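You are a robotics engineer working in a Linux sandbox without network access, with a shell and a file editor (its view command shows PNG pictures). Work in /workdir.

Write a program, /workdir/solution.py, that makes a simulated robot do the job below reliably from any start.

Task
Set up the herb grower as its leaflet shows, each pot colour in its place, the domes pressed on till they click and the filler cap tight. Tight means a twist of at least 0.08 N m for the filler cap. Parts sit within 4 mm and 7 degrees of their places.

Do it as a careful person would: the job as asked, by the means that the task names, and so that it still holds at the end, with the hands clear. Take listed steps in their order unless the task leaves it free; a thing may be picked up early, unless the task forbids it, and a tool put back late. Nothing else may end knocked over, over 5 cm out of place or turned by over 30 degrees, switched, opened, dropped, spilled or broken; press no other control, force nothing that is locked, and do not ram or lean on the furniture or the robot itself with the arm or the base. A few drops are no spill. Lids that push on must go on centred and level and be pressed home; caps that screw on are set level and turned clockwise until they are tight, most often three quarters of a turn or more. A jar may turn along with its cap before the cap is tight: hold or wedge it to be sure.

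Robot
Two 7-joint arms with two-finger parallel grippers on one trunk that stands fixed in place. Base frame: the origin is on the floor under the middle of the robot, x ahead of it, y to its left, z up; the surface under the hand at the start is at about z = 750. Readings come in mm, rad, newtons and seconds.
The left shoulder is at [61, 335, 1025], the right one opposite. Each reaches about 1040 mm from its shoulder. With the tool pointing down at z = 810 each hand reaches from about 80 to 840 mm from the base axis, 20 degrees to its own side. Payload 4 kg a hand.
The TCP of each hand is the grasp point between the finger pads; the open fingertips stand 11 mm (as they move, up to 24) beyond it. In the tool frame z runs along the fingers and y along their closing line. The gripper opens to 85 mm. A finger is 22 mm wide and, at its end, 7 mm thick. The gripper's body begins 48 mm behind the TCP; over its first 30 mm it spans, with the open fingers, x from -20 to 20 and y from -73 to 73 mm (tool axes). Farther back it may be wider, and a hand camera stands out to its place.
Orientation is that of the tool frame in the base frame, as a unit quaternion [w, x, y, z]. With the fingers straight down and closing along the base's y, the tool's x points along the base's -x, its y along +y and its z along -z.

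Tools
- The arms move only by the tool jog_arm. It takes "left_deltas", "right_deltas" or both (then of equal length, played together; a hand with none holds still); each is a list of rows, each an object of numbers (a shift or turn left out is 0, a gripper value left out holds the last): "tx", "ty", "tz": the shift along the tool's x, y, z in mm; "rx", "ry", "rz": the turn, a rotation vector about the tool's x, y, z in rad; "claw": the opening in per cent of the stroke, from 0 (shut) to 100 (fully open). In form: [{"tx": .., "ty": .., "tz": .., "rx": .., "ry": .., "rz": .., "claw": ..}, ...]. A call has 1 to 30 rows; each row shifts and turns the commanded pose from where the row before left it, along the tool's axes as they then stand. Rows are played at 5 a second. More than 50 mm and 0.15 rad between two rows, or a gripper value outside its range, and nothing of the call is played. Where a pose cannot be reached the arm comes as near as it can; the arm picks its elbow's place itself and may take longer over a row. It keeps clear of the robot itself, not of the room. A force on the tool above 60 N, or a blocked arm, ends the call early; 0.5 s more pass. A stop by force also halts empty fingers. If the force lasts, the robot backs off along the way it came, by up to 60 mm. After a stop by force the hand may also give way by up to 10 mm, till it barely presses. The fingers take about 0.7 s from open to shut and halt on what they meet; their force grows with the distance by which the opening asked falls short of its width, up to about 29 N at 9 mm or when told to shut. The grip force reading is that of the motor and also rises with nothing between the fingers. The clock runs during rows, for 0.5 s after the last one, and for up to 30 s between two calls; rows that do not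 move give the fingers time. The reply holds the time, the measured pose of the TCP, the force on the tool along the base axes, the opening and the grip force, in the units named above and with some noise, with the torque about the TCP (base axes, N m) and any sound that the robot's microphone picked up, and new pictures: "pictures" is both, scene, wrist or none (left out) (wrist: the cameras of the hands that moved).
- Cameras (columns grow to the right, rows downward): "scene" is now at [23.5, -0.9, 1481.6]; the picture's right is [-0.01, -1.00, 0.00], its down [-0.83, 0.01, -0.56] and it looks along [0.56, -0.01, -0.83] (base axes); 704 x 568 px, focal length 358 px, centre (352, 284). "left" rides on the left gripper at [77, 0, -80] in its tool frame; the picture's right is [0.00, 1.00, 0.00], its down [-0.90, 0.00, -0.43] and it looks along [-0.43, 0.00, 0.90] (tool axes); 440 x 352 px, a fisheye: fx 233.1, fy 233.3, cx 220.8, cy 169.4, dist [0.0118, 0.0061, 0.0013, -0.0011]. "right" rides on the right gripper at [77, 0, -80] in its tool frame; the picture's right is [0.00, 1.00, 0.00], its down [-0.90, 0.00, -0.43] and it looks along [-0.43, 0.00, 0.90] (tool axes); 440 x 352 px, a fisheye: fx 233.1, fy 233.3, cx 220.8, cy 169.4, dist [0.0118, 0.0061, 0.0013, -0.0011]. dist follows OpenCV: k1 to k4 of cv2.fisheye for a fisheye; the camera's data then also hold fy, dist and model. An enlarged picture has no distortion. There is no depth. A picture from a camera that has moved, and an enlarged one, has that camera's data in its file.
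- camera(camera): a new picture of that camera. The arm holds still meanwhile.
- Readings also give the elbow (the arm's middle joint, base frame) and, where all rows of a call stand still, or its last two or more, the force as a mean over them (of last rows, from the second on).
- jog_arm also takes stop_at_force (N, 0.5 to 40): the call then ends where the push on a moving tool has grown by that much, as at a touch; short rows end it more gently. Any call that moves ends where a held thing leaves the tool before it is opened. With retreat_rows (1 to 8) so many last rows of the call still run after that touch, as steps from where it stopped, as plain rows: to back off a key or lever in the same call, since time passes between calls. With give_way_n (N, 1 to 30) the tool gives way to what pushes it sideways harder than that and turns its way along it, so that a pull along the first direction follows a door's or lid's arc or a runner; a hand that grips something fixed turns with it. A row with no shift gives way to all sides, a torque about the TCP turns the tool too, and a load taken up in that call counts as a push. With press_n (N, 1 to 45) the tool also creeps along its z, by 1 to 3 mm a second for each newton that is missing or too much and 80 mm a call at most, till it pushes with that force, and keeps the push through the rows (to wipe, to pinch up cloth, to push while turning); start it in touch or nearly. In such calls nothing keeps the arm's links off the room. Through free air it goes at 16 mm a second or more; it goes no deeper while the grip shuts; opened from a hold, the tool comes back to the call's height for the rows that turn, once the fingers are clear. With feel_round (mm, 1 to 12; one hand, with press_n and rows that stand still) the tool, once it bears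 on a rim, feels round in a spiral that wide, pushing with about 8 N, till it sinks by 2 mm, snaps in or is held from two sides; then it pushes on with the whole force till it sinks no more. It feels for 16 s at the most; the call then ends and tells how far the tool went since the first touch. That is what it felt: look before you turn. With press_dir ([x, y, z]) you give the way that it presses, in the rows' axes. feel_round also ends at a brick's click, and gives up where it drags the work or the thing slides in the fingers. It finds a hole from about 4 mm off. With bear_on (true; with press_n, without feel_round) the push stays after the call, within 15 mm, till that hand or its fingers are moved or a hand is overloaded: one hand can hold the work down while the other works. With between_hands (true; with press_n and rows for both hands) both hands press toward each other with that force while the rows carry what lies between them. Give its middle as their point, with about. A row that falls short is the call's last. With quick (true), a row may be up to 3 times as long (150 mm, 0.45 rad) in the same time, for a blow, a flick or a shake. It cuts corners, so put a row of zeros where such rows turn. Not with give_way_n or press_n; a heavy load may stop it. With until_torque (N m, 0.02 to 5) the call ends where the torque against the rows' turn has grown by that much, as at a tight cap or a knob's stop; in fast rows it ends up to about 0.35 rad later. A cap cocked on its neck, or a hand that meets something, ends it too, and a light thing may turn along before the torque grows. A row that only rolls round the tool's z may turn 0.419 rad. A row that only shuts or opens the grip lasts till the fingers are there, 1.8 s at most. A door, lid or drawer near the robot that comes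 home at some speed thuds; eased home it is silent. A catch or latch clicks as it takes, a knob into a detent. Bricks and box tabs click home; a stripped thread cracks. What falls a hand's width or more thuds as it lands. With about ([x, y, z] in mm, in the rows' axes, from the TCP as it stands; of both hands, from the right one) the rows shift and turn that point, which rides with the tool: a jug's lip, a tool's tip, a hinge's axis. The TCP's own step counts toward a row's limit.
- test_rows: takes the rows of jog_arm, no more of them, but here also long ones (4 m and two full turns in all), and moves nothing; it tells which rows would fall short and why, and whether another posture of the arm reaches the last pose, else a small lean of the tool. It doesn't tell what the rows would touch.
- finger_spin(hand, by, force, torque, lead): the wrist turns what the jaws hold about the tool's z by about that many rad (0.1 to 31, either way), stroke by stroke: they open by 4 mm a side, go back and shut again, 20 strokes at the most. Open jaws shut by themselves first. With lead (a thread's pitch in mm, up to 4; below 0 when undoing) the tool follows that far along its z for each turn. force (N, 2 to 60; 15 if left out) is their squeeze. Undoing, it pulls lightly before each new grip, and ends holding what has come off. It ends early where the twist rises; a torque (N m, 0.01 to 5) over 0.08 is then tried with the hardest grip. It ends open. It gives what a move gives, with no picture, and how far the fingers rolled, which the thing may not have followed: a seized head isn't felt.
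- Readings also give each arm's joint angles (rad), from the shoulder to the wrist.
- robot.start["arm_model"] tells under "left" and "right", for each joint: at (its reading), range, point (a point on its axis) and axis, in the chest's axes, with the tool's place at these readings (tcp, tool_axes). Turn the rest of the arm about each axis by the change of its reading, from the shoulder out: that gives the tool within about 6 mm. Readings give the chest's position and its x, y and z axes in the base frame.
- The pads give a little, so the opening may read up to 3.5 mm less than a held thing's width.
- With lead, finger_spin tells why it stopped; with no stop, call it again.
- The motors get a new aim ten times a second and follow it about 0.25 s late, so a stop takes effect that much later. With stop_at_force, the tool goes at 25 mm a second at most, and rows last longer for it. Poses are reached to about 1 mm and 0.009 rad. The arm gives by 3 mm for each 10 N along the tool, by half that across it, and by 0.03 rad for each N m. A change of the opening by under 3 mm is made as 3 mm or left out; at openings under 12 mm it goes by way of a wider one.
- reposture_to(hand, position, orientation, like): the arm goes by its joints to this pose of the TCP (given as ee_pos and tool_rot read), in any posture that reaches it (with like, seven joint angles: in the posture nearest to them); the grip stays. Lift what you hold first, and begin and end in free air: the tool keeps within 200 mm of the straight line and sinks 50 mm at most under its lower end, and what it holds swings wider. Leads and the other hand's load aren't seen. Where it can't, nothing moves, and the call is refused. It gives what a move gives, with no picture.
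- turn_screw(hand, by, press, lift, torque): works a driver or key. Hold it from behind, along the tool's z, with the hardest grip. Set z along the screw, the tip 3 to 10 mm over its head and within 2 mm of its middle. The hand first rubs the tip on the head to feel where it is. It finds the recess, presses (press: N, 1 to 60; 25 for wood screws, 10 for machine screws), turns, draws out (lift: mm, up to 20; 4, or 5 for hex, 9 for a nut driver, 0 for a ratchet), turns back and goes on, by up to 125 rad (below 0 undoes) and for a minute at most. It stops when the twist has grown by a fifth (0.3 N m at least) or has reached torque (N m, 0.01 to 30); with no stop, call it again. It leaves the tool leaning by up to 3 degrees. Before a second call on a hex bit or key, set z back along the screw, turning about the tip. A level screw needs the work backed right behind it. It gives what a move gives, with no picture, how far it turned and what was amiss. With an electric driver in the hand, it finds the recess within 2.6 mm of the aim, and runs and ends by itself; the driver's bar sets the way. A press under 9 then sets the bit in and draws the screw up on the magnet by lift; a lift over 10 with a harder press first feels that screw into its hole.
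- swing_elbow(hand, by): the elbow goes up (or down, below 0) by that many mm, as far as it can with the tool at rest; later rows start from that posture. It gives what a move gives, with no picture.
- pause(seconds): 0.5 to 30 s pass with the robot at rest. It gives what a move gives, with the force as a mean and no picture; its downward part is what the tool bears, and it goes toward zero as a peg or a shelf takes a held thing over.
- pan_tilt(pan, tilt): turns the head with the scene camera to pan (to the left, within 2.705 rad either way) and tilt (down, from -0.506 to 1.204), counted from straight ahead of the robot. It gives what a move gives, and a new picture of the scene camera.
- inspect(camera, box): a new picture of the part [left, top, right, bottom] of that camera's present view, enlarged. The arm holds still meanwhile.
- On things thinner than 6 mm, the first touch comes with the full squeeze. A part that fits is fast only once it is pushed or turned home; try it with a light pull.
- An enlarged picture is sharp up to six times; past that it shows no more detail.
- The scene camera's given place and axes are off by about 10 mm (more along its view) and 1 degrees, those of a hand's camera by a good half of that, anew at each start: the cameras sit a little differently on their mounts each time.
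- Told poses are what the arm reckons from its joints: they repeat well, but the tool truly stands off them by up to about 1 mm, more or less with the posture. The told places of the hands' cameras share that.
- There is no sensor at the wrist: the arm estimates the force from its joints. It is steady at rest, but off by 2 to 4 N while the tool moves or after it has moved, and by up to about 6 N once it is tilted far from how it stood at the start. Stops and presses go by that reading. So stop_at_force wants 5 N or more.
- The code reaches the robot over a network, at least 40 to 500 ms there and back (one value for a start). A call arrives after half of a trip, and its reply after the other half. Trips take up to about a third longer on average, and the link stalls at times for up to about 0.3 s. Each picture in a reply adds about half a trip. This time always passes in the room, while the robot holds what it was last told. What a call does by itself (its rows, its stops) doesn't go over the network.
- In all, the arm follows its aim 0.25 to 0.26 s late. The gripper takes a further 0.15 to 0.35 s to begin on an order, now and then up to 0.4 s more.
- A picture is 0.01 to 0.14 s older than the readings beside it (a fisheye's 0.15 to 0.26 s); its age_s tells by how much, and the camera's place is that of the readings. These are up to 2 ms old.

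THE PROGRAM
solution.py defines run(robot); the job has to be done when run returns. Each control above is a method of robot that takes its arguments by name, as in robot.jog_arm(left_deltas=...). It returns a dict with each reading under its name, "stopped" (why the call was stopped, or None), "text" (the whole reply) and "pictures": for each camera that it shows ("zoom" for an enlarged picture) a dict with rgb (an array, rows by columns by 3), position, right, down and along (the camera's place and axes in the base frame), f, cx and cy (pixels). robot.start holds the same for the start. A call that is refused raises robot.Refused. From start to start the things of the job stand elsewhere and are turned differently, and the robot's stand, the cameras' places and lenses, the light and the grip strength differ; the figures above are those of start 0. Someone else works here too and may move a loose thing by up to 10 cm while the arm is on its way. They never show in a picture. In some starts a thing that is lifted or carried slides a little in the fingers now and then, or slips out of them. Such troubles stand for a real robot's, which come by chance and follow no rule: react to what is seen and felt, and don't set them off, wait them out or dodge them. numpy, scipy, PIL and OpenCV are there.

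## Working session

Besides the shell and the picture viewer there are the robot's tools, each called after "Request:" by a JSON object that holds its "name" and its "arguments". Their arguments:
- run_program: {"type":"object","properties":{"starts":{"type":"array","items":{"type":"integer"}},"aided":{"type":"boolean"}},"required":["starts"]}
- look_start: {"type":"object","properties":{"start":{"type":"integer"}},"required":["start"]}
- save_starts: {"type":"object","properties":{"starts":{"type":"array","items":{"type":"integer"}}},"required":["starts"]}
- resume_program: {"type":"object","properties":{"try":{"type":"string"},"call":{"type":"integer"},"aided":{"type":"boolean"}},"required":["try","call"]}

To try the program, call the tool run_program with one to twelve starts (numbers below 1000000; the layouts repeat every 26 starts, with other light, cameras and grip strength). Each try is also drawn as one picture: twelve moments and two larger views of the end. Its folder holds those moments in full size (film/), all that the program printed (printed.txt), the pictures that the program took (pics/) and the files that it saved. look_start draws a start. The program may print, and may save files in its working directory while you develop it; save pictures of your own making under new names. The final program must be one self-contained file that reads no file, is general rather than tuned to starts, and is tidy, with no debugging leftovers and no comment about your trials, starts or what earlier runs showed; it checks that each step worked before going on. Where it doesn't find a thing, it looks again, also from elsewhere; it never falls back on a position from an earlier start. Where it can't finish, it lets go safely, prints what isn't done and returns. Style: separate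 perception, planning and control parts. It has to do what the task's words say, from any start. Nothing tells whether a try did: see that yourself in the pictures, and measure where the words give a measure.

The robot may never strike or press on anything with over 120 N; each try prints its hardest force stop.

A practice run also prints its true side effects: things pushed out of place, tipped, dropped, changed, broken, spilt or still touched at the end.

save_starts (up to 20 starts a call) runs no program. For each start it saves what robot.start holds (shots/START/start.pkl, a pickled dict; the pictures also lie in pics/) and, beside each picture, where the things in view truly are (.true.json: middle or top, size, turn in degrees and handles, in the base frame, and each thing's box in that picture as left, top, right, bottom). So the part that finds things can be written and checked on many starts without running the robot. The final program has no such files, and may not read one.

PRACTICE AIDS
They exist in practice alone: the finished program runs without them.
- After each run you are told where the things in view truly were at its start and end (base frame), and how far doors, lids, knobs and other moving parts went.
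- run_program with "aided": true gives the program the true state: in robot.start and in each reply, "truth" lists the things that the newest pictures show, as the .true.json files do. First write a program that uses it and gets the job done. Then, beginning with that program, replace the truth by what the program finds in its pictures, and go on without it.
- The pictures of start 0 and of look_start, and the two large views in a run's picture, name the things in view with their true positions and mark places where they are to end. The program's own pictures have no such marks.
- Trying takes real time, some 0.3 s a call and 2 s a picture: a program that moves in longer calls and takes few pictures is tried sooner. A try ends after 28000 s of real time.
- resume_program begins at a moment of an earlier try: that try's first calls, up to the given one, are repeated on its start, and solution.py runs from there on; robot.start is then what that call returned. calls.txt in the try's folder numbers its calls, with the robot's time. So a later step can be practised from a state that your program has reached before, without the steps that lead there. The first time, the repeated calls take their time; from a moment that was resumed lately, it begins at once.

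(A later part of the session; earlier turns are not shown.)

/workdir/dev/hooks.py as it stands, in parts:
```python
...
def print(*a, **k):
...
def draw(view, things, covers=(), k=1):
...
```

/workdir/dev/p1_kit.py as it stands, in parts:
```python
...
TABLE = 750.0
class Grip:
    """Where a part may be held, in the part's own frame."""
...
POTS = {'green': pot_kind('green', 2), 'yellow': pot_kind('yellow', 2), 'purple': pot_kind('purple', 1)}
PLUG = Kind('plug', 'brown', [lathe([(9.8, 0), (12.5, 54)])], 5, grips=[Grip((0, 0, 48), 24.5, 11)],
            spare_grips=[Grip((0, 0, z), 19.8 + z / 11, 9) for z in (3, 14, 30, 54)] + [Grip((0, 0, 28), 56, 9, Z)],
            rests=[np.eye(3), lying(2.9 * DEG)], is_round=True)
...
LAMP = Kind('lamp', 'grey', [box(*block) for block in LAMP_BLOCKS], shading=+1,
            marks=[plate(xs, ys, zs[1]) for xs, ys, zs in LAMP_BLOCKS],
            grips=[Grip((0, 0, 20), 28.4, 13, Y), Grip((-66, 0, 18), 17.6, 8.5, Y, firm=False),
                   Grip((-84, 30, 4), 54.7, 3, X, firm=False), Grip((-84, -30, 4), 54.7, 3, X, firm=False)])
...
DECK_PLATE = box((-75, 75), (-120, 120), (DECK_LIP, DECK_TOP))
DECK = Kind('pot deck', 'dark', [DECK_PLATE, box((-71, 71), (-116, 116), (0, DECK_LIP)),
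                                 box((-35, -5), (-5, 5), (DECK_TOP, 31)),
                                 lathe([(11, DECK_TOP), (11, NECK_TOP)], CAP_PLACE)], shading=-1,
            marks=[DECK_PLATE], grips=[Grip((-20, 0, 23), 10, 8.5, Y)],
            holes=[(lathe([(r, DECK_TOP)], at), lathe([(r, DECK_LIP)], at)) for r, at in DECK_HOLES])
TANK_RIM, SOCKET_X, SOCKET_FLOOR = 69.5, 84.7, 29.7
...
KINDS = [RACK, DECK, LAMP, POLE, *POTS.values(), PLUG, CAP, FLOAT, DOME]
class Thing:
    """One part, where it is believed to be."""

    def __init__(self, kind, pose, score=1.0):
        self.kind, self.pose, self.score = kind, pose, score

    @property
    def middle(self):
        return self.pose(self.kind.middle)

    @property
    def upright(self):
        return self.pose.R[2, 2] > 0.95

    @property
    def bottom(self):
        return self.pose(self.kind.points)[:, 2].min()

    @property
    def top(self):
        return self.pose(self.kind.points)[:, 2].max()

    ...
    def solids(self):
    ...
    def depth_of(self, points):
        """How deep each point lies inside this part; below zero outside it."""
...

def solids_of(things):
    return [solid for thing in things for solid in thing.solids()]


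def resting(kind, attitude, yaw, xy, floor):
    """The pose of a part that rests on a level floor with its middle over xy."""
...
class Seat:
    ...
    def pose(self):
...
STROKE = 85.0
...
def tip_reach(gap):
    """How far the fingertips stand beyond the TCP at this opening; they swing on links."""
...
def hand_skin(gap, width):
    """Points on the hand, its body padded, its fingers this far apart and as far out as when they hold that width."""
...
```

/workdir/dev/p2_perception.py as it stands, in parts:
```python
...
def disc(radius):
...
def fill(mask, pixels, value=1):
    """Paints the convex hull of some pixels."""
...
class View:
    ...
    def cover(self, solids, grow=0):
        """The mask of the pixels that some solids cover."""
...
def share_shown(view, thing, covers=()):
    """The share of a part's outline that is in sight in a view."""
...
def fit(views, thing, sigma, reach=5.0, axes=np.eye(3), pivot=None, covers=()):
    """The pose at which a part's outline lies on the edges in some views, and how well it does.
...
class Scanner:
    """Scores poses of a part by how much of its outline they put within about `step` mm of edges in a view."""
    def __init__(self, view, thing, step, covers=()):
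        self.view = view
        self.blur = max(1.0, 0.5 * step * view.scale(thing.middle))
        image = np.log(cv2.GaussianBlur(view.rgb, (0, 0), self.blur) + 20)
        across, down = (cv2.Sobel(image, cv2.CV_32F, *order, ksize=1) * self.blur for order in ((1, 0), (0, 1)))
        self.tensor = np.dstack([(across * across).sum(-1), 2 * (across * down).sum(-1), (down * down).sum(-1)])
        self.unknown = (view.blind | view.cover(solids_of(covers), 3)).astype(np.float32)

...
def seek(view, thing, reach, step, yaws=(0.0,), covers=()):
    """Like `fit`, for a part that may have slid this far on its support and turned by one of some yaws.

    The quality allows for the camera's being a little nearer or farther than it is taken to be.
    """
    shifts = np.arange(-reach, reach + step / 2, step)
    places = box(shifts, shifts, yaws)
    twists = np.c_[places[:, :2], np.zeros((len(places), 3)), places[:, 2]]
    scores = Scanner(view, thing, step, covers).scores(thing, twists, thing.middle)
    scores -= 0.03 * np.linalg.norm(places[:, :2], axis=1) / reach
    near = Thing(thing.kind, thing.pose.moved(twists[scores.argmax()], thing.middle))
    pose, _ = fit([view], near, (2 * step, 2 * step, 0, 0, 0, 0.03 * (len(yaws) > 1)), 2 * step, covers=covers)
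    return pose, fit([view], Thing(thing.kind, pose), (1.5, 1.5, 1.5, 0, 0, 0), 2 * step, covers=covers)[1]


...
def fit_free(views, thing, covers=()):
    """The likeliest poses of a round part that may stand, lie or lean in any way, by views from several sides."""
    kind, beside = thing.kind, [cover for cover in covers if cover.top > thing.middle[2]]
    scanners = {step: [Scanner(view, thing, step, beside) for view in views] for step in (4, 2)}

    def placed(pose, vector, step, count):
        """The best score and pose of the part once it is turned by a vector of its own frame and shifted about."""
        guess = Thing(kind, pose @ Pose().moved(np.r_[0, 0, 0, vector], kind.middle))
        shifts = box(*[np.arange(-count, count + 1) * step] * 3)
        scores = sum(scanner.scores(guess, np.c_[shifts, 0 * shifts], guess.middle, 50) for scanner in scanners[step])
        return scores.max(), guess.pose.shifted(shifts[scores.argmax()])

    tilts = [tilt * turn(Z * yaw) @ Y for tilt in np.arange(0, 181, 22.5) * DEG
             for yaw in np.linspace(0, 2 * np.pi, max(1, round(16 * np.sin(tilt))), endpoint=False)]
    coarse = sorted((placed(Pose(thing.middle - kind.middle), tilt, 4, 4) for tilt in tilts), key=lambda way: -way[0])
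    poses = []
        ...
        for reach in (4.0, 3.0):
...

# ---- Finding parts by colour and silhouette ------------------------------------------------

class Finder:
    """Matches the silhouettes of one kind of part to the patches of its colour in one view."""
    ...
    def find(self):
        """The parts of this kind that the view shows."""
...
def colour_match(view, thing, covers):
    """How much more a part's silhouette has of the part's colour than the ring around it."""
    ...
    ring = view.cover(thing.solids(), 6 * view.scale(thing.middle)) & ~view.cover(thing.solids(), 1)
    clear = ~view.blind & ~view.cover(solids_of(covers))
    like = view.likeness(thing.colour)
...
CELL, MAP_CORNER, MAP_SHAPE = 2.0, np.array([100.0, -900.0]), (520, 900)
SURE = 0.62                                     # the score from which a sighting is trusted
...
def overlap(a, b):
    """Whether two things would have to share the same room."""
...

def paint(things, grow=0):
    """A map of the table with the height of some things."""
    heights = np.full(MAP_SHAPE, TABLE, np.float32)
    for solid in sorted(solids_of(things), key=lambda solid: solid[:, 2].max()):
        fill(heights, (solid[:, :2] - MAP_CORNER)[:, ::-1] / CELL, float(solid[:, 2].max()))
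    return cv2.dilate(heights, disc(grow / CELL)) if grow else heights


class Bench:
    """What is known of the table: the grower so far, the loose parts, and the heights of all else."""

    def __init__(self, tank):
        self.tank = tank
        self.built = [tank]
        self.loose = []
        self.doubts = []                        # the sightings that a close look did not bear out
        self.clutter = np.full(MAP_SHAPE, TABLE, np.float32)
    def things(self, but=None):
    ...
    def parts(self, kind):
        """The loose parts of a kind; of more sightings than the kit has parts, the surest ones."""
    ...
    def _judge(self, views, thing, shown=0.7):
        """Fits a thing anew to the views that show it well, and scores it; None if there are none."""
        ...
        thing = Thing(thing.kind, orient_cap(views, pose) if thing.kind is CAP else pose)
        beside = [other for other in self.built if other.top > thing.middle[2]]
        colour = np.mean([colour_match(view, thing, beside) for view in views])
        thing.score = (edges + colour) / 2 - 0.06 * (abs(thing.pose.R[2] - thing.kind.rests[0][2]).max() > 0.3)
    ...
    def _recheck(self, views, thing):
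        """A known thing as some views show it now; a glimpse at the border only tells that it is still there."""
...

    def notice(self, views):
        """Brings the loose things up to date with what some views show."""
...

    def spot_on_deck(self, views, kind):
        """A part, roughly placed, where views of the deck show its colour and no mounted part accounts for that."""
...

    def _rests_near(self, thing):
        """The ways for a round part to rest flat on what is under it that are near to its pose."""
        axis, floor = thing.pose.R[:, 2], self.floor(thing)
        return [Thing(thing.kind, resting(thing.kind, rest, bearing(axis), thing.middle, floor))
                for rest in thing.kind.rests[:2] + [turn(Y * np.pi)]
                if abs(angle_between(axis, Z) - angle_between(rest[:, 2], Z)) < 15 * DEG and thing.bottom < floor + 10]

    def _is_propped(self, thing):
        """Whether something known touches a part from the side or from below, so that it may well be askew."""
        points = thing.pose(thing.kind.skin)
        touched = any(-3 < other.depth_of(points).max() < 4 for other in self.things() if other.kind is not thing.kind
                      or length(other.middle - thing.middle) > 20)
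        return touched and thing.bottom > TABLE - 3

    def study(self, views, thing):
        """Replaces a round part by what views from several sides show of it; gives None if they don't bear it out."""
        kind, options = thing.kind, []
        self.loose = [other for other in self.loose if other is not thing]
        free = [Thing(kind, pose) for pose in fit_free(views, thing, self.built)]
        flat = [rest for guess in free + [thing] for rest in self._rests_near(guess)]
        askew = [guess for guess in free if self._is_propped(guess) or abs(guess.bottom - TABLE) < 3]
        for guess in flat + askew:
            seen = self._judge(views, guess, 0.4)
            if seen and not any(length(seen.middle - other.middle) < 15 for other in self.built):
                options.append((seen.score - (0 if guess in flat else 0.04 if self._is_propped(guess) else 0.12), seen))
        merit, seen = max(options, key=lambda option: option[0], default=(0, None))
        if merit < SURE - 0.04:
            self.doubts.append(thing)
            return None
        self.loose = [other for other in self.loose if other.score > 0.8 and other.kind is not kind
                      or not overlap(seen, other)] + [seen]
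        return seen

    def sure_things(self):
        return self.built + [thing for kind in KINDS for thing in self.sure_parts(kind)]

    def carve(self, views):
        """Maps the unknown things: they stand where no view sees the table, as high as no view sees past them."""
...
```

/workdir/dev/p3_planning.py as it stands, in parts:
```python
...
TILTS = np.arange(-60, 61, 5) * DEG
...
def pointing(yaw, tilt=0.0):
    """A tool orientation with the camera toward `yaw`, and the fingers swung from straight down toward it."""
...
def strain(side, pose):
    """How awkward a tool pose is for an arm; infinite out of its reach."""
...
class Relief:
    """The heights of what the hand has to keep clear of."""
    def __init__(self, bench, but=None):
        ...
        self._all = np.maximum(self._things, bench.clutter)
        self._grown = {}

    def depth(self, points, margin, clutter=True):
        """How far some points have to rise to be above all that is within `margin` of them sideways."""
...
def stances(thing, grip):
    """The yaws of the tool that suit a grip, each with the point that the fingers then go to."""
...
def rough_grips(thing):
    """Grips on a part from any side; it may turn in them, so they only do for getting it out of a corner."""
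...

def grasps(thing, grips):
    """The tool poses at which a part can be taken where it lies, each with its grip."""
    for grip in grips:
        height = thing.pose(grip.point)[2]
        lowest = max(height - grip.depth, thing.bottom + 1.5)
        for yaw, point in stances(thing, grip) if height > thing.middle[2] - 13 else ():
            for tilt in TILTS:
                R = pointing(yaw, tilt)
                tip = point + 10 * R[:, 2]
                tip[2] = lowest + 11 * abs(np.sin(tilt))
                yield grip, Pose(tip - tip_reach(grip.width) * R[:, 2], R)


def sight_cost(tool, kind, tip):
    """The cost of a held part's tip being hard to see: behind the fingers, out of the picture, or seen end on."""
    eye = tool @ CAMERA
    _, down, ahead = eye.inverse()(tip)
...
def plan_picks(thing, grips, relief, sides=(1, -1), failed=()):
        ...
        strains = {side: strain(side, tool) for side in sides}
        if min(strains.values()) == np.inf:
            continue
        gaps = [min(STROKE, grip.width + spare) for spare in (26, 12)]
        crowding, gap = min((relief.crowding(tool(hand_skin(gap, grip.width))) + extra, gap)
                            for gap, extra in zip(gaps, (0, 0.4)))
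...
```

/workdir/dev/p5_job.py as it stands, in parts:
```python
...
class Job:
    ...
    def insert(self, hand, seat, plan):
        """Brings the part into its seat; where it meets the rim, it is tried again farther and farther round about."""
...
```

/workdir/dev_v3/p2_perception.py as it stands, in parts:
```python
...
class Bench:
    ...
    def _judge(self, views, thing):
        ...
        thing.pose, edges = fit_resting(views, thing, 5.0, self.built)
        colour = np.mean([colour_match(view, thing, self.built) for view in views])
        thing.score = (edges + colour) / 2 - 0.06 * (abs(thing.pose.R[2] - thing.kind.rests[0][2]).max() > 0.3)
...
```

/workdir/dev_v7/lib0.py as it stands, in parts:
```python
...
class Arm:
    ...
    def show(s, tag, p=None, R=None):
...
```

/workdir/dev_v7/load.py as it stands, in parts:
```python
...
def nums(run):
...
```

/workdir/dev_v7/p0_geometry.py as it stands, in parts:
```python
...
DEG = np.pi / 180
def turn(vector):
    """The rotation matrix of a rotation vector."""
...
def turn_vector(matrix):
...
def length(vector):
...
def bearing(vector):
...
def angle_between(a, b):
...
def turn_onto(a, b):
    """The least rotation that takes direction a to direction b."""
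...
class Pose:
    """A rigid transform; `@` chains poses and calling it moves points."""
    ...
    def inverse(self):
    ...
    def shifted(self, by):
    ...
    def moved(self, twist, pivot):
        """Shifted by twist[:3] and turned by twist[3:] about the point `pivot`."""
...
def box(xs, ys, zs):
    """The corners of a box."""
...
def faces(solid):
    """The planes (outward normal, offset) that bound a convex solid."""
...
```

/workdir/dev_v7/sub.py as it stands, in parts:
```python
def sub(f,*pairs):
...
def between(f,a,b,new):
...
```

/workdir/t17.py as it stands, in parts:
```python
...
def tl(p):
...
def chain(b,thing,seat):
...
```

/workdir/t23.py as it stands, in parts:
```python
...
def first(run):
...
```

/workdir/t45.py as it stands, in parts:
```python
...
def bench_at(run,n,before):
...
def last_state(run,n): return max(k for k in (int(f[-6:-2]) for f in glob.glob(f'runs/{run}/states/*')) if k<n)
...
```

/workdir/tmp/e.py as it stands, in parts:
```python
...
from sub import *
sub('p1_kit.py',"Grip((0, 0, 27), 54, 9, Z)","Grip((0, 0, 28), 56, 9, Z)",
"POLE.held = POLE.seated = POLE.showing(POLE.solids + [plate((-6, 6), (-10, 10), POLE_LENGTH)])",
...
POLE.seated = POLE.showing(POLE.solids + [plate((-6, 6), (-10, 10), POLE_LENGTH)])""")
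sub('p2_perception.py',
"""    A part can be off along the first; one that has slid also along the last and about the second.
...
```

View /workdir/tmp/a.png

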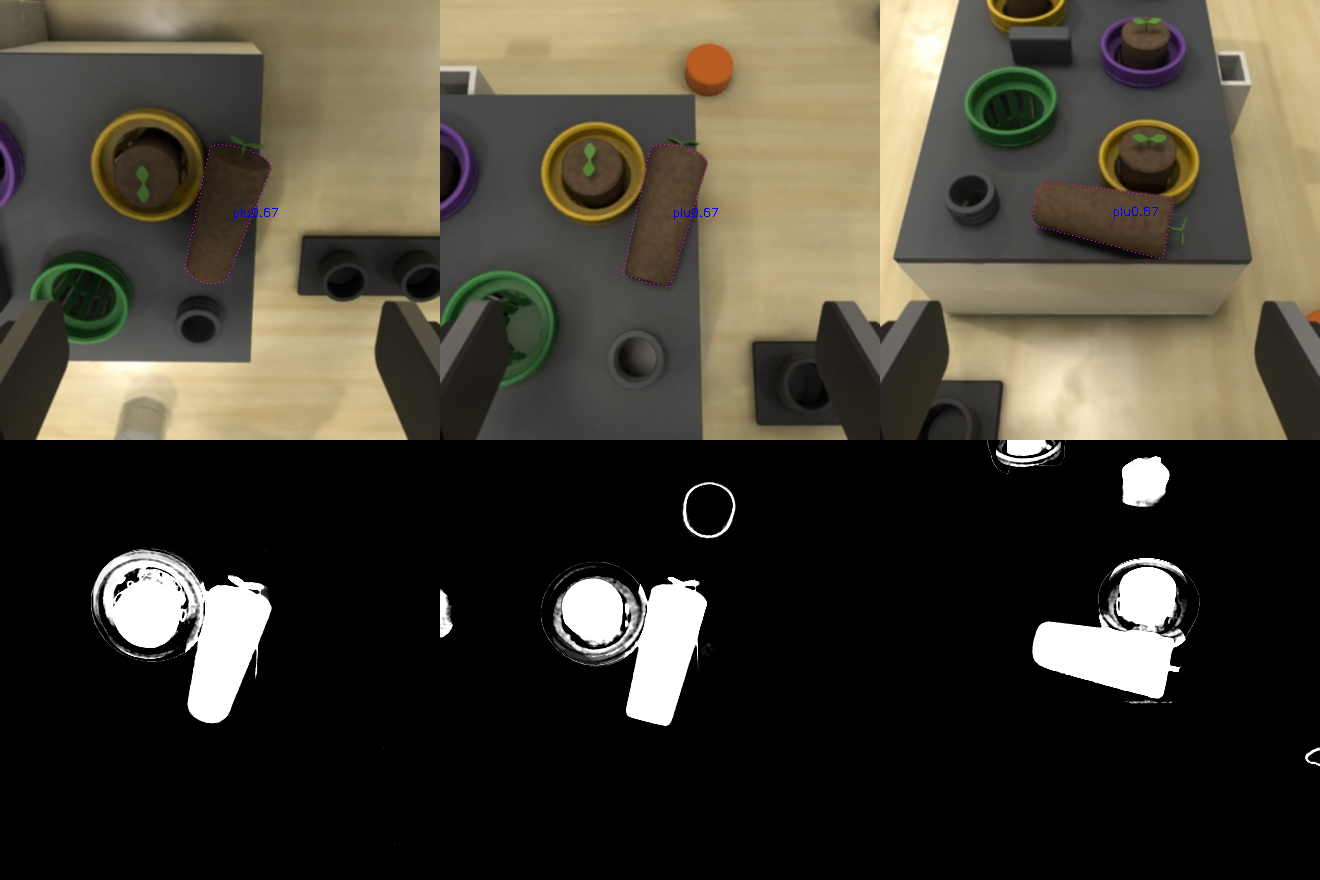

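```bash
cd /workdir && rm -rf dev_v8 && cp -r dev dev_v8 && cat dev/sub.py && cat > t55.py <<'E'
import sys; sys.path.insert(0,'dev'); from sub import *
sub('p1_kit.py',
'''def solids_of(things):
    return [solid for thing in things for solid in thing.solids()]
''','''def solids_of(things, above=-np.inf):
    """The convex pieces of some things, or only those that reach above a height."""
    return [solid for thing in things for solid in thing.solids() if solid[:, 2].max() > above]
''',
'''    @property
    def bottom(self):''','''    @property
    def slant(self):
        """The turn by which a flat part leans, as when one end of it rests on something."""
        up = self.pose.R @ self.kind.rests[0][2]
        return np.zeros(3) if self.kind.is_round or abs(up[2]) < 0.7 else turn_vector(turn_onto(Z, up * np.sign(up[2])))

    @property
    def bottom(self):''',
'''marks=[DECK_PLATE], grips=[Grip((-20, 0, 23), 10, 8.5, Y)],
''','''marks=[DECK_PLATE], grips=[Grip((-20, 0, 23), 10, 8.5, Y)], spare_grips=[Grip((-20, 0, 24), 10, 6, Y)],
''')
sub('p2_perception.py',
'''view.cover(solids_of(covers), 3)).astype(np.float32)''','''view.cover(covers, 3)).astype(np.float32)''',
'''Scanner(view, thing, step, covers).scores(thing, twists, thing.middle)''','''Scanner(view, thing, step, solids_of(covers)).scores(thing, twists, thing.middle)''',
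'''kind, beside = thing.kind, [cover for cover in covers if cover.top > thing.middle[2]]''','''kind, beside = thing.kind, solids_of(covers, thing.middle[2])''',
'''    clear = ~view.blind & ~view.cover(solids_of(covers))''','''    clear = ~view.blind & ~view.cover(solids_of(covers, thing.middle[2]))''',
'''        beside = [other for other in self.built if other.top > thing.middle[2]]
        colour = np.mean([colour_match(view, thing, beside) for view in views])''','''        colour = np.mean([colour_match(view, thing, self.built) for view in views])''',
'''

# ---- Finding parts by colour''','''

def fit_leaning(views, thing, covers=()):
    """The likeliest poses of a flat part that lies near by and may lean on something, by views from several sides."""
    kind, rng = thing.kind, np.random.default_rng(0)
    scanners = {step: [Scanner(view, thing, step) for view in views] for step in (12, 8, 5, 3)}

    def improved(pose, twists, step):
        """The best score and pose that some twists about its middle give the part."""
        guess = Thing(kind, pose)
        scores = sum(scanner.scores(guess, twists, guess.middle, 60) for scanner in scanners[step])
        return scores.max(), pose.moved(twists[scores.argmax()], guess.middle)

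    shifts = box(*[np.arange(-144, 145, 12)] * 2, np.arange(0, 111, 22))
    ways = [improved(resting(kind, kind.rests[0], yaw, thing.middle, TABLE), np.c_[shifts, 0 * shifts], 12)
            for yaw in np.arange(0, 360, 10) * DEG]
    for step, count in ((12, 16), (12, 12), (8, 10), (8, 8), (5, 6), (5, 6), (3, 4)):
        ways = sorted(ways, key=lambda way: -way[0])[:count]
        for share in (1, 0.5):
            twists = np.vstack([np.zeros(6), rng.normal(size=(500, 6)) * share * step * np.repeat([1, 3 / kind.size], 3)])
            ways = [improved(pose, twists, step) for _, pose in ways]
    return [fit(views, Thing(kind, pose), (3, 3, 3, 0.05, 0.05, 0.05), 4.0, covers=covers)[0] for _, pose in ways]


# ---- Finding parts by colour''')
E
python3 t55.py && cat > t56.py <<'E'
exec(open('t45.py').read().split("if __name__=='__main__':\n    run")[0])
ims=[]
for run,ns,kind,near in (('026_start118',(81,78,75),DECK,(497,70,800)),('026_start120',(69,66,63),DECK,(580,200,800)),('026_start122',(69,66,63),DECK,(560,100,800)),('026_start127',(69,66,63),DECK,(520,160,800)),('026_start119',(575,)+tuple(n for n in nums('026_start119') if n>590)[:8],LAMP,(540,-190,790))):
    V=[lv(run,n) for n in ns]; b,S,seat=bench_at(run,ns[0],last_state(run,ns[0]))
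    t=Thing(kind,Pose(np.array(near)-kind.middle)); V=[v for v in V if share_shown(v,t)>.5][:3]
    t0=time.time(); P=fit_leaning(V,t,b.built); print(run,[v.n for v in V],'%.1fs'%(time.time()-t0),[(x['centre'],x['tilt']) for x in V[0].truth if kind.name.split()[-1]==x['name'].split()[-1]])
    R=[]
    for p in P:
        g=Thing(kind,p); s=b._judge(V,g,.4); print('   ',g.middle,np.degrees(length(g.slant)).round(1),'%.1f'%g.bottom,b._is_propped(g),s and round(s.score,2)); R.append(s)
    s=max(filter(None,R),key=lambda s:s.score)
    ims.append(np.hstack([cv2.resize(draw(v,[(s,M)]),(400,400)) for v in (V*3)[:3]]))
cv2.imwrite('tmp/a.png',np.vstack(ims))
E
python3 t54.py; python3 t56.py
```

```text
def sub(f,*pairs):
    f='/workdir/dev/'+f
    s=open(f).read()
    for a,b in zip(pairs[::2],pairs[1::2]):
        assert s.count(a)==1,(f,a,s.count(a))
        s=s.replace(a,b)
    open(f,'w').write(s)
def between(f,a,b,new):
    f='/workdir/dev/'+f
    s=open(f).read()
    assert s.count(a)==1,(f,a,s.count(a))
    i=s.index(a); j=s.index(b,i+1) if b else len(s)
    open(f,'w').write(s[:i]+new+s[j:])
[ 628.61 -144.74  835.93] [-0.93  0.35 -0.04] 822.5 True 0.5804338131439852 [(array([ 628.61, -144.74,  835.07]), array([-0.93,  0.35,  0.05]), np.float64(0.5384405196253563))]
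[ 627.77 -144.55  835.83] [ 0.97 -0.25  0.06] 824.5 True 0.8056743880934452 [(array([ 627.77, -144.55,  835.07]), array([ 0.97, -0.25,  0.05]), np.float64(0.822055281635544))]
[ 628.83 -144.81  836.13] [-0.93  0.35 -0.04] 822.6 True 0.590336269161827 [(array([ 628.83, -144.81,  835.07]), array([-0.93,  0.35,  0.05]), np.float64(0.5385919486206332))]
[ 627.6  -144.52  835.68] [ 0.97 -0.25  0.05] 824.4 True 0.795872536071442 [(array([ 627.6 , -144.52,  835.07]), array([ 0.97, -0.25,  0.05]), np.float64(0.8221279362060698))]
[ 627.78 -144.54  835.82] [ 0.97 -0.25  0.06] 824.5 True 0.8056680708124413 [(array([ 627.78, -144.54,  835.07]), array([ 0.97, -0.25,  0.05]), np.float64(0.8185897471189312))]
[ 628.06 -145.04  834.01] [-0.93  0.33 -0.14] 818.0 True 0.5812753238712509 []
[ 628.39 -144.78  837.04] [-0.91  0.28 -0.29] 817.2 True 0.5801553203175696 []
[ 627.62 -144.5   835.77] [ 0.97 -0.25  0.06] 824.5 True 0.8098938327104039 [(array([ 627.62, -144.5 ,  835.07]), array([ 0.97, -0.25,  0.05]), np.float64(0.8184712132464225))]
[ 627.78 -144.56  835.85] [ 0.97 -0.25  0.06] 824.5 True 0.8119295732756744 [(array([ 627.78, -144.56,  835.07]), array([ 0.97, -0.25,  0.05]), np.float64(0.816539897540864))]
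[ 628.63 -144.74  835.94] [-0.93  0.35 -0.04] 822.5 True 0.5860216816304722 [(array([ 628.63, -144.74,  835.07]), array([-0.93,  0.35,  0.05]), np.float64(0.5423796832443304))]
[ 627.85 -144.48  835.15] 0.8171457634052948 [np.float64(1.0), np.float64(1.0), np.float64(1.0)]
0.8654545454545455 [np.float64(0.8538915919456236), np.float64(0.8728687083070226), np.float64(0.8887885136225836)]
026_start118 [81, 78, 75] 5.3s [([444.0, 122.0, 799.0], 31)]
    [443.81 122.04 799.58] 31.5 749.1 False 0.76
    [443.81 122.05 799.59] 31.5 749.1 False 0.76
    [443.8  122.04 799.56] 31.5 749.1 False 0.75
    [438.86  83.72 775.12] 32.4 689.2 False 0.37
026_start120 [69] 1.7s [([632.0, 200.0, 798.0], 31)]
    [630.6  199.55 797.96] 30.8 748.1 True 0.83
    [630.61 199.56 797.94] 30.8 748.0 True 0.83
    [630.6  199.56 797.95] 30.8 748.0 True 0.83
    [630.6  199.56 797.96] 30.8 748.1 True 0.83
026_start122 [69, 66, 63] 5.5s [([590.0, 111.0, 832.0], 6)]
    [589.83 110.47 831.75] 6.0 805.1 False 0.88
    [589.83 110.47 831.76] 6.0 805.1 False 0.88
    [608.5   83.87 833.34] 6.0 806.6 False 0.57
    [609.67  82.21 833.45] 6.0 806.7 False 0.56
026_start127 [69, 63] 3.3s [([525.0, 214.0, 802.0], 19)]
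    [524.36 215.61 802.09] 19.0 749.3 True 0.78
    [524.34 215.64 802.02] 19.0 749.3 True 0.78
    [524.33 215.66 801.98] 19.0 749.3 True 0.78
    [529.7  184.71 804.51] 24.1 741.2 False 0.46
026_start119 [575, 601, 604] 3.8s [([584.0, -197.0, 776.0], 10)]
    [ 583.76 -197.47  775.07] 11.0 748.9 True 0.96
    [ 583.73 -197.45  775.42] 10.7 749.3 True 0.95
    [ 583.75 -197.47  775.25] 10.9 749.1 True 0.95
    [ 583.77 -197.47  775.07] 11.1 749.0 True 0.96
```

```bash
cd /workdir && cat > t57.py <<'E'
import sys; sys.path.insert(0,'dev'); from sub import *
between('p2_perception.py','def paint(things','class Bench','''def paint(things, grow=0):
    """A map of the table with the height of some things; only a flat part that leans is drawn with its slope."""
    heights = np.full(MAP_SHAPE, TABLE, np.float32)
    level = [thing for thing in things if not thing.leans]
    for solid in sorted(solids_of(level), key=lambda solid: solid[:, 2].max()):
        fill(heights, (solid[:, :2] - MAP_CORNER)[:, ::-1] / CELL, float(solid[:, 2].max()))
    for solid in solids_of(thing for thing in things if thing.leans):
        under = np.zeros(MAP_SHAPE, np.uint8)
        fill(under, (solid[:, :2] - MAP_CORNER)[:, ::-1] / CELL)
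        roof, places = np.array([plane for plane in faces(solid) if plane[2] > 0.2]), np.argwhere(under) * CELL + MAP_CORNER
        tops = (-(places @ roof[:, :2].T + roof[:, 3]) / roof[:, 2]).min(1)
        heights[under > 0] = np.maximum(heights[under > 0], tops)
    return cv2.dilate(heights, disc(grow / CELL)) if grow else heights


''')
sub('p1_kit.py','''    @property
    def bottom(self):''','''    @property
    def leans(self):
        return length(self.slant) > 2 * DEG

    @property
    def bottom(self):''')
between('p2_perception.py','    def notice(self','    def spot_on_deck','''    def _is_mounted(self, thing):
        """Whether a sighting is in the very place of a part of the grower."""
        return any(length(thing.middle - part.middle) < 8 for part in self.built)

    def notice(self, views):
        """Brings the loose things up to date with what some views show."""
        covers = solids_of(self.built)
        for kind in filter(self.left, KINDS):
            sightings = [self._recheck(views, thing) for thing in self.loose if thing.kind is kind]
            for view in views:
                for thing in Finder(view, kind, TABLE, covers).find():
                    if not any(other.score > 0.7 and length(thing.middle - other.middle) < 8 for other in sightings):
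                        thing.pose = thing.pose.shifted(Z * (self.floor(thing) - TABLE))
                        seen = self._judge(views, thing)
                        if seen and not any(overlap(seen, part) for part in self.built):
                            sightings.append(seen)
            others = [thing for thing in self.loose if thing.kind is not kind]
            self.loose = []
            for thing in sorted(others + sightings, key=lambda thing: -thing.score):
                if (thing.score > 0.5 and thing.middle[0] > 260 and not self._is_mounted(thing)
                        and not any(overlap(thing, other) for other in self.loose)):
                    self.loose.append(thing)
        self.clutter[paint(self.sure_things(), 12) > TABLE] = TABLE

''')
between('p2_perception.py','    def _rests_near(self','    def sure_things','''    def _rests_near(self, thing):
        """The ways for a part to rest flat on what is under it that are near to its pose."""
        kind, axis, floor = thing.kind, thing.pose.R[:, 2], self.floor(thing)
        if kind.is_round:
            attitudes = [turn(Z * bearing(axis)) @ rest for rest in kind.rests[:2] + [turn(Y * np.pi)]]
        else:
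            attitudes = [turn(-thing.slant) @ thing.pose.R]
        return [Thing(kind, resting(kind, R, 0, thing.middle, floor)) for R in attitudes
                if angle_between(axis, R[:, 2]) < 15 * DEG and thing.bottom < floor + 10]

    def _is_propped(self, thing):
        """Whether something known touches a part, so that it may well be askew; it may dip into the grower's hollows."""
        points = thing.pose(thing.kind.skin)
        touched = any(-3 < other.depth_of(points).max() < (np.inf if other in self.built else 4) for other in self.things()
                      if other in self.built or other.kind is not thing.kind or length(other.middle - thing.middle) > 20)
        return touched and thing.bottom > TABLE - 3

    def study(self, views, thing):
        """Replaces a part by what views from several sides show of it; gives None if they don't bear it out."""
        kind, options = thing.kind, []
        self.loose = [other for other in self.loose if other is not thing]
        free = [Thing(kind, pose) for pose in (fit_free if kind.is_round else fit_leaning)(views, thing, self.built)]
        flat = [rest for guess in free + [thing] for rest in self._rests_near(guess)]
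        askew = [guess for guess in free if self._is_propped(guess) or abs(guess.bottom - TABLE) < 3]
        for guess in flat + askew:
            seen = self._judge(views, guess, 0.4)
            if seen and not self._is_mounted(seen):
                options.append((seen.score - (0 if guess in flat else 0.04 if self._is_propped(guess) else 0.12), seen))
        merit, seen = max(options, key=lambda option: option[0], default=(0, None))
        if merit < SURE - 0.04:
            self.doubts.append(thing)
            return None
        self.loose = [other for other in self.loose if other.score > 0.8 and other.kind is not kind
                      or not overlap(seen, other)] + [seen]
        return seen

''')
between('p3_planning.py','def grasps(thing','def sight_cost','''def grasps(thing, grips):
    """The tool poses at which a part can be taken where it lies, each with its grip; they lean as a flat part does."""
    slant = Pose().moved(np.r_[0, 0, 0, thing.slant], thing.middle)
    thing = Thing(thing.kind, slant.inverse() @ thing.pose)
    for grip in grips:
        height = thing.pose(grip.point)[2]
        lowest = max(height - grip.depth, thing.bottom + 1.5)
        for yaw, point in stances(thing, grip) if height > thing.middle[2] - 13 else ():
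            for tilt in TILTS:
                R = pointing(yaw, tilt)
                tip = point + 10 * R[:, 2]
                tip[2] = lowest + 11 * abs(np.sin(tilt))
                yield grip, slant @ Pose(tip - tip_reach(grip.width) * R[:, 2], R)


''')
E
python3 t57.py; grep -n "plan_picks" dev/*.py
```

```text
dev/p3_planning.py:154:def plan_picks(thing, grips, relief, sides=(1, -1), failed=()):
dev/p3_planning.py:234:            second = plan_move(moved, seat, plan_picks(moved, moved.kind.grips, relief), relief)
dev/p3_planning.py:245:        picks = plan_picks(thing, grips, Relief(bench), sides, failed)
dev/p3_planning.py:258:        picks = plan_picks(thing, rough_grips(thing), Relief(bench), sides, failed)
```

```bash
cd /workdir && cat > t58.py <<'E'
import sys; sys.path.insert(0,'dev'); from sub import *
sub('p3_planning.py',
'''        self._grown = {}
''','''        self._grown = {(0, False): self._things}
''',
'''def plan_picks(thing, grips, relief, sides=(1, -1), failed=()):
    """The ways to take a part, as (cost, side, grip, tool pose, opening), the best first."""
''','''def plan_picks(thing, grips, relief, others, sides=(1, -1), failed=()):
    """The ways to take a part, as (cost, side, grip, tool pose, opening), the best first.

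    The open fingers have to clear the relief, and the shut ones that of the other things.
    """
''',
'''        if min(strains.values()) == np.inf:
            continue
        gaps = [min(STROKE, grip.width + spare) for spare in (26, 12)]
''','''        if min(strains.values()) == np.inf or others.depth(tool(hand_skin(grip.width, grip.width)), 0, False) > 0:
            continue
        gaps = [min(STROKE, grip.width + spare) for spare in (44 if thing.leans else 26, 12)]
''',
'''plan_picks(moved, moved.kind.grips, relief), relief)''','''plan_picks(moved, moved.kind.grips, relief, relief), relief)''',
'''picks = plan_picks(thing, grips, Relief(bench), sides, failed)''','''picks = plan_picks(thing, grips, Relief(bench), relief, sides, failed)''',
'''picks = plan_picks(thing, rough_grips(thing), Relief(bench), sides, failed)''','''picks = plan_picks(thing, rough_grips(thing), Relief(bench), relief, sides, failed)''')
E
python3 t58.py; cat > t59.py <<'E'
exec(open('t45.py').read().split("if __name__=='__main__':\n    run")[0])
for run,ns,kind,near in (('026_start118',(81,78,75),DECK,(497,70,800)),('026_start120',(69,),DECK,(580,200,800)),('026_start122',(69,66,63),DECK,(560,100,800)),('026_start127',(69,63),DECK,(520,160,800)),('026_start119',(575,601,604),LAMP,(540,-190,790)),('026_start126',(281,284,287),PLUG,(627.8,-144.3,833.9)),('026_start124',(124,127,130),POTS['purple'],(606,40,844))):
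    V=[lv(run,n) for n in ns]; b,S,seat=bench_at(run,ns[0],last_state(run,ns[0]))
    t=b.study(V,Thing(kind,Pose(np.array(near)-kind.middle))); print(run,t and (t.middle,t.slant,t.score))
    b.notice(V[:1]); t=b.parts(kind)[0]; print('   after notice',t.middle,t.score)
    chain(b,t,seat)
run='026_start116'; b,S,seat=bench_at(run,173,last_state(run,173)); t=b.parts(seat.kind)[0]; print(t.middle); L=list(b.loose)
for o in L:
    if o is not t and length(o.middle-t.middle)<150:
        b.loose=[x for x in L if x is not o]; print('without',o.kind.name,o.middle); p=t.pose; chain(b,t,seat); t.pose=p
E
python3 t59.py
```

```text
026_start118 (array([443.93, 121.97, 799.58]), array([-0.07, -0.55,  0.  ]), np.float64(0.7550861733626324))Traceback (most recent call last):
  File "/workdir/t59.py", line 5, in <module>
    b.notice(V[:1]); t=b.parts(kind)[0]; print('   after notice',t.middle,t.score)
                       ~~~~~~~~~~~~~^^^
IndexError: list index out of range
```

```bash
cd /workdir && python3 - <<'E'
import sys; sys.path.insert(0,'dev'); from sub import *
sub('p2_perception.py','''sorted(others + sightings, key=lambda thing: -thing.score):''','''sorted(others + sightings, key=lambda thing: (thing.leans, thing.score), reverse=True):''')
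E
python3 t59.py
```

```text
026_start118 (array([443.93, 121.97, 799.58]), array([-0.07, -0.55,  0.  ]), np.float64(0.7550861733626324))
   after notice [443.99 121.98 799.58] 0.8087926310421873
  0.2s cost 3.3 side 1 grip [-20.   0.  23.] gap 54 pick [417.1 125.5 812.7] yaw 173 tilt -17 -> seat [548.4  10.  852.4] yaw 180 tilt 15 tilt 0
026_start120 (array([630.6 , 199.56, 797.96]), array([-0.53, -0.1 ,  0.  ]), np.float64(0.8297138995263995))
   after notice [630.6  199.56 797.96] 0.829749801768729
  0.1s cost 2.5 side 1 grip [-20.   0.  23.] gap 54 pick [632.6 189.5 833.9] yaw -79 tilt 1 -> seat [587.7  10.5 852.6] yaw 180 tilt -30 tilt 0
026_start122 (array([589.84, 110.47, 831.75]), array([-0.09,  0.06,  0.  ]), np.float64(0.8834868054338604))
   after notice [589.23 110.67 831.75] 0.890855876767552
  0.1s cost 0.9 side 1 grip [-20.   0.  23.] gap 54 pick [574.3 101.3 856.9] yaw 35 tilt -6 -> seat [544.3  10.2 850.2] yaw -0 tilt 0 tilt 0
026_start127 (array([524.27, 215.58, 802.02]), array([-0.32, -0.07,  0.  ]), np.float64(0.7760249420357646))
   after notice [524.27 215.58 802.02] 0.7760245931393344
  0.1s cost 1.9 side 1 grip [-20.   0.  23.] gap 54 pick [503.1 219.  824. ] yaw 12 tilt 0 -> seat [544.8  11.  850.4] yaw 0 tilt -0 tilt 0
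026_start119 (array([ 583.77, -197.47,  775.07]), array([0.12, 0.15, 0.  ]), np.float64(0.9562532253035416))
   after notice [ 583.79 -197.67  775.07] 0.9400150178631479
  0.4s cost 2.8 side -1 grip [ 0.  0. 20.] gap 72 pick [ 630.5 -194.1  785.8] yaw 5 tilt 17 -> seat [643.1  58.4 972.8] yaw -1 tilt 25 tilt 0
026_start126 (array([ 627.72, -144.44,  835.07]), array([0., 0., 0.]), np.float64(0.8221279362060698))
   after notice [ 627.77 -144.64  835.07] 0.8218744545447525
  5.3s cost 3.6 side -1 grip [0. 0. 3.] gap 46 pick [ 604.6 -138.6  849.6] yaw 165 tilt 0 -> STOP [ 684.  -240.3  775.6] yaw 0 tilt 0 tilt 87
  0.2s cost 3.1 side -1 grip [ 0.  0. 48.] gap 50 pick [ 633.1 -240.3  777.8] yaw 0 tilt 25 -> seat [587.8 -95.  842.4] yaw -75 tilt -62 tilt 0
026_start124 (array([607.08,  41.44, 847.93]), array([0., 0., 0.]), np.float64(0.8483464754857257))
   after notice [607.11  41.17 847.93] 0.8510188008778972
  0.3s cost 3.4 side 1 grip [ 0.   0.  45.5] gap 71 pick [620.1  52.7 871.5] yaw 42 tilt -5 -> seat [591.6 -42.5 837.8] yaw 18 tilt 50 tilt 0
[677.53 -22.01 767.39]
without dome [724.4  -72.18 768.5 ]
NONE 1.1s
without plug [705.03   8.02 777.  ]
NONE 1.0s
without filler cap [ 711.51 -149.37  757.  ]
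NONE 0.9s
```

```bash
cd /workdir && cat > t60.py <<'E'
exec(open('t45.py').read().split("if __name__=='__main__':\n    run")[0])
run='026_start116'; b,S,seat=bench_at(run,173,last_state(run,173)); t=b.parts(seat.kind)[0]; print(t.middle,t.pose.R[:,2],b.tank.pose.p); L=list(b.loose)
for name,loose in (('all',L),('none',[t])):
    b.loose=loose; R=Relief(b); O=Relief(b,but=t); D=[]
    for g in t.kind.grips+t.kind.spare_grips+rough_grips(t):
        for _,tool in grasps(t,[g]):
            s=min(strain(1,tool),strain(-1,tool))
            D.append((round(R.depth(tool(hand_skin(min(85,g.width+12),g.width)),2,False),1),round(O.depth(tool(hand_skin(min(85,g.width+6),g.width)),0,False),1),round(s,1),tl(tool),g.point.round(),g.width))
    print(name)
    for d in sorted(D,key=lambda d:d[0])[:5]: print('  ',d)
    for d in sorted([d for d in D if d[2]<99],key=lambda d:d[1])[:5]: print(' *',d)
E
python3 t60.py
```

```text
[677.53 -22.01 767.39] [ 0.43 -0.88  0.18] [566.   -40.09 750.02]
all
   (-3.4, -7.0, inf, '[678.3 -21.8 778. ] yaw 15 tilt -5', array([ 0.,  0., 26.]), np.float64(60.0))
   (-3.4, -7.0, inf, '[678.3 -21.8 778. ] yaw -165 tilt 5', array([ 0.,  0., 26.]), np.float64(60.0))
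   (-0.4, -4.1, inf, '[672.9 -23.2 779.3] yaw 15 tilt -15', array([-7., -2., 24.]), np.float64(60.0))
   (-0.4, -4.1, inf, '[672.9 -23.2 779.3] yaw -165 tilt 15', array([-7., -2., 24.]), np.float64(60.0))
   (0.8, -2.1, inf, '[679.  -21.6 778.7] yaw 15 tilt -10', array([ 0.,  0., 26.]), np.float64(60.0))
 * (15.6, -5.6, 2.0, '[677.5 -22.  777.1] yaw -165 tilt 0', array([ 0.,  0., 26.]), np.float64(60.0))
 * (17.4, -4.4, 2.3, '[684.3 -20.2 777.1] yaw -165 tilt 0', array([ 7.,  2., 27.]), np.float64(60.0))
 * (15.6, -2.6, 1.2, '[677.5 -22.  777.1] yaw 15 tilt 0', array([ 0.,  0., 26.]), np.float64(60.0))
 * (8.0, -2.6, 1.4, '[684.3 -20.2 777.1] yaw 15 tilt 0', array([ 7.,  2., 27.]), np.float64(60.0))
 * (43.4, 0.5, 2.1, '[677.5 -22.  771. ] yaw -164 tilt 0', array([ 0.,  0., 26.]), 51.0)
none
   (-8.4, -8.4, inf, '[675.2 -22.  779.6] yaw 0 tilt -35', array([-6., -1., 22.]), np.float64(62.0))
   (-8.4, -8.4, inf, '[674.6 -22.  779.6] yaw 0 tilt -30', array([-6., -1., 22.]), np.float64(62.0))
   (-8.4, -8.4, inf, '[674.  -22.  779.5] yaw 0 tilt -25', array([-6., -1., 22.]), np.float64(62.0))
   (-8.4, -8.4, inf, '[673.3 -22.  779.2] yaw 180 tilt 20', array([-6., -1., 22.]), np.float64(62.0))
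   (-8.4, -8.4, inf, '[674.  -22.  779.5] yaw 180 tilt 25', array([-6., -1., 22.]), np.float64(62.0))
 * (-6.6, -6.6, 2.3, '[684.3 -20.2 777.1] yaw -165 tilt 0', array([ 7.,  2., 27.]), np.float64(60.0))
 * (-4.9, -6.1, 1.6, '[684.5 -22.  776.6] yaw 180 tilt 0', array([ 6.,  1., 29.]), np.float64(62.0))
 * (15.6, -5.6, 2.0, '[677.5 -22.  777.1] yaw -165 tilt 0', array([ 0.,  0., 26.]), np.float64(60.0))
 * (15.6, -2.6, 1.2, '[677.5 -22.  777.1] yaw 15 tilt 0', array([ 0.,  0., 26.]), np.float64(60.0))
 * (-2.6, -2.6, 1.4, '[684.3 -20.2 777.1] yaw 15 tilt 0', array([ 7.,  2., 27.]), np.float64(60.0))
```

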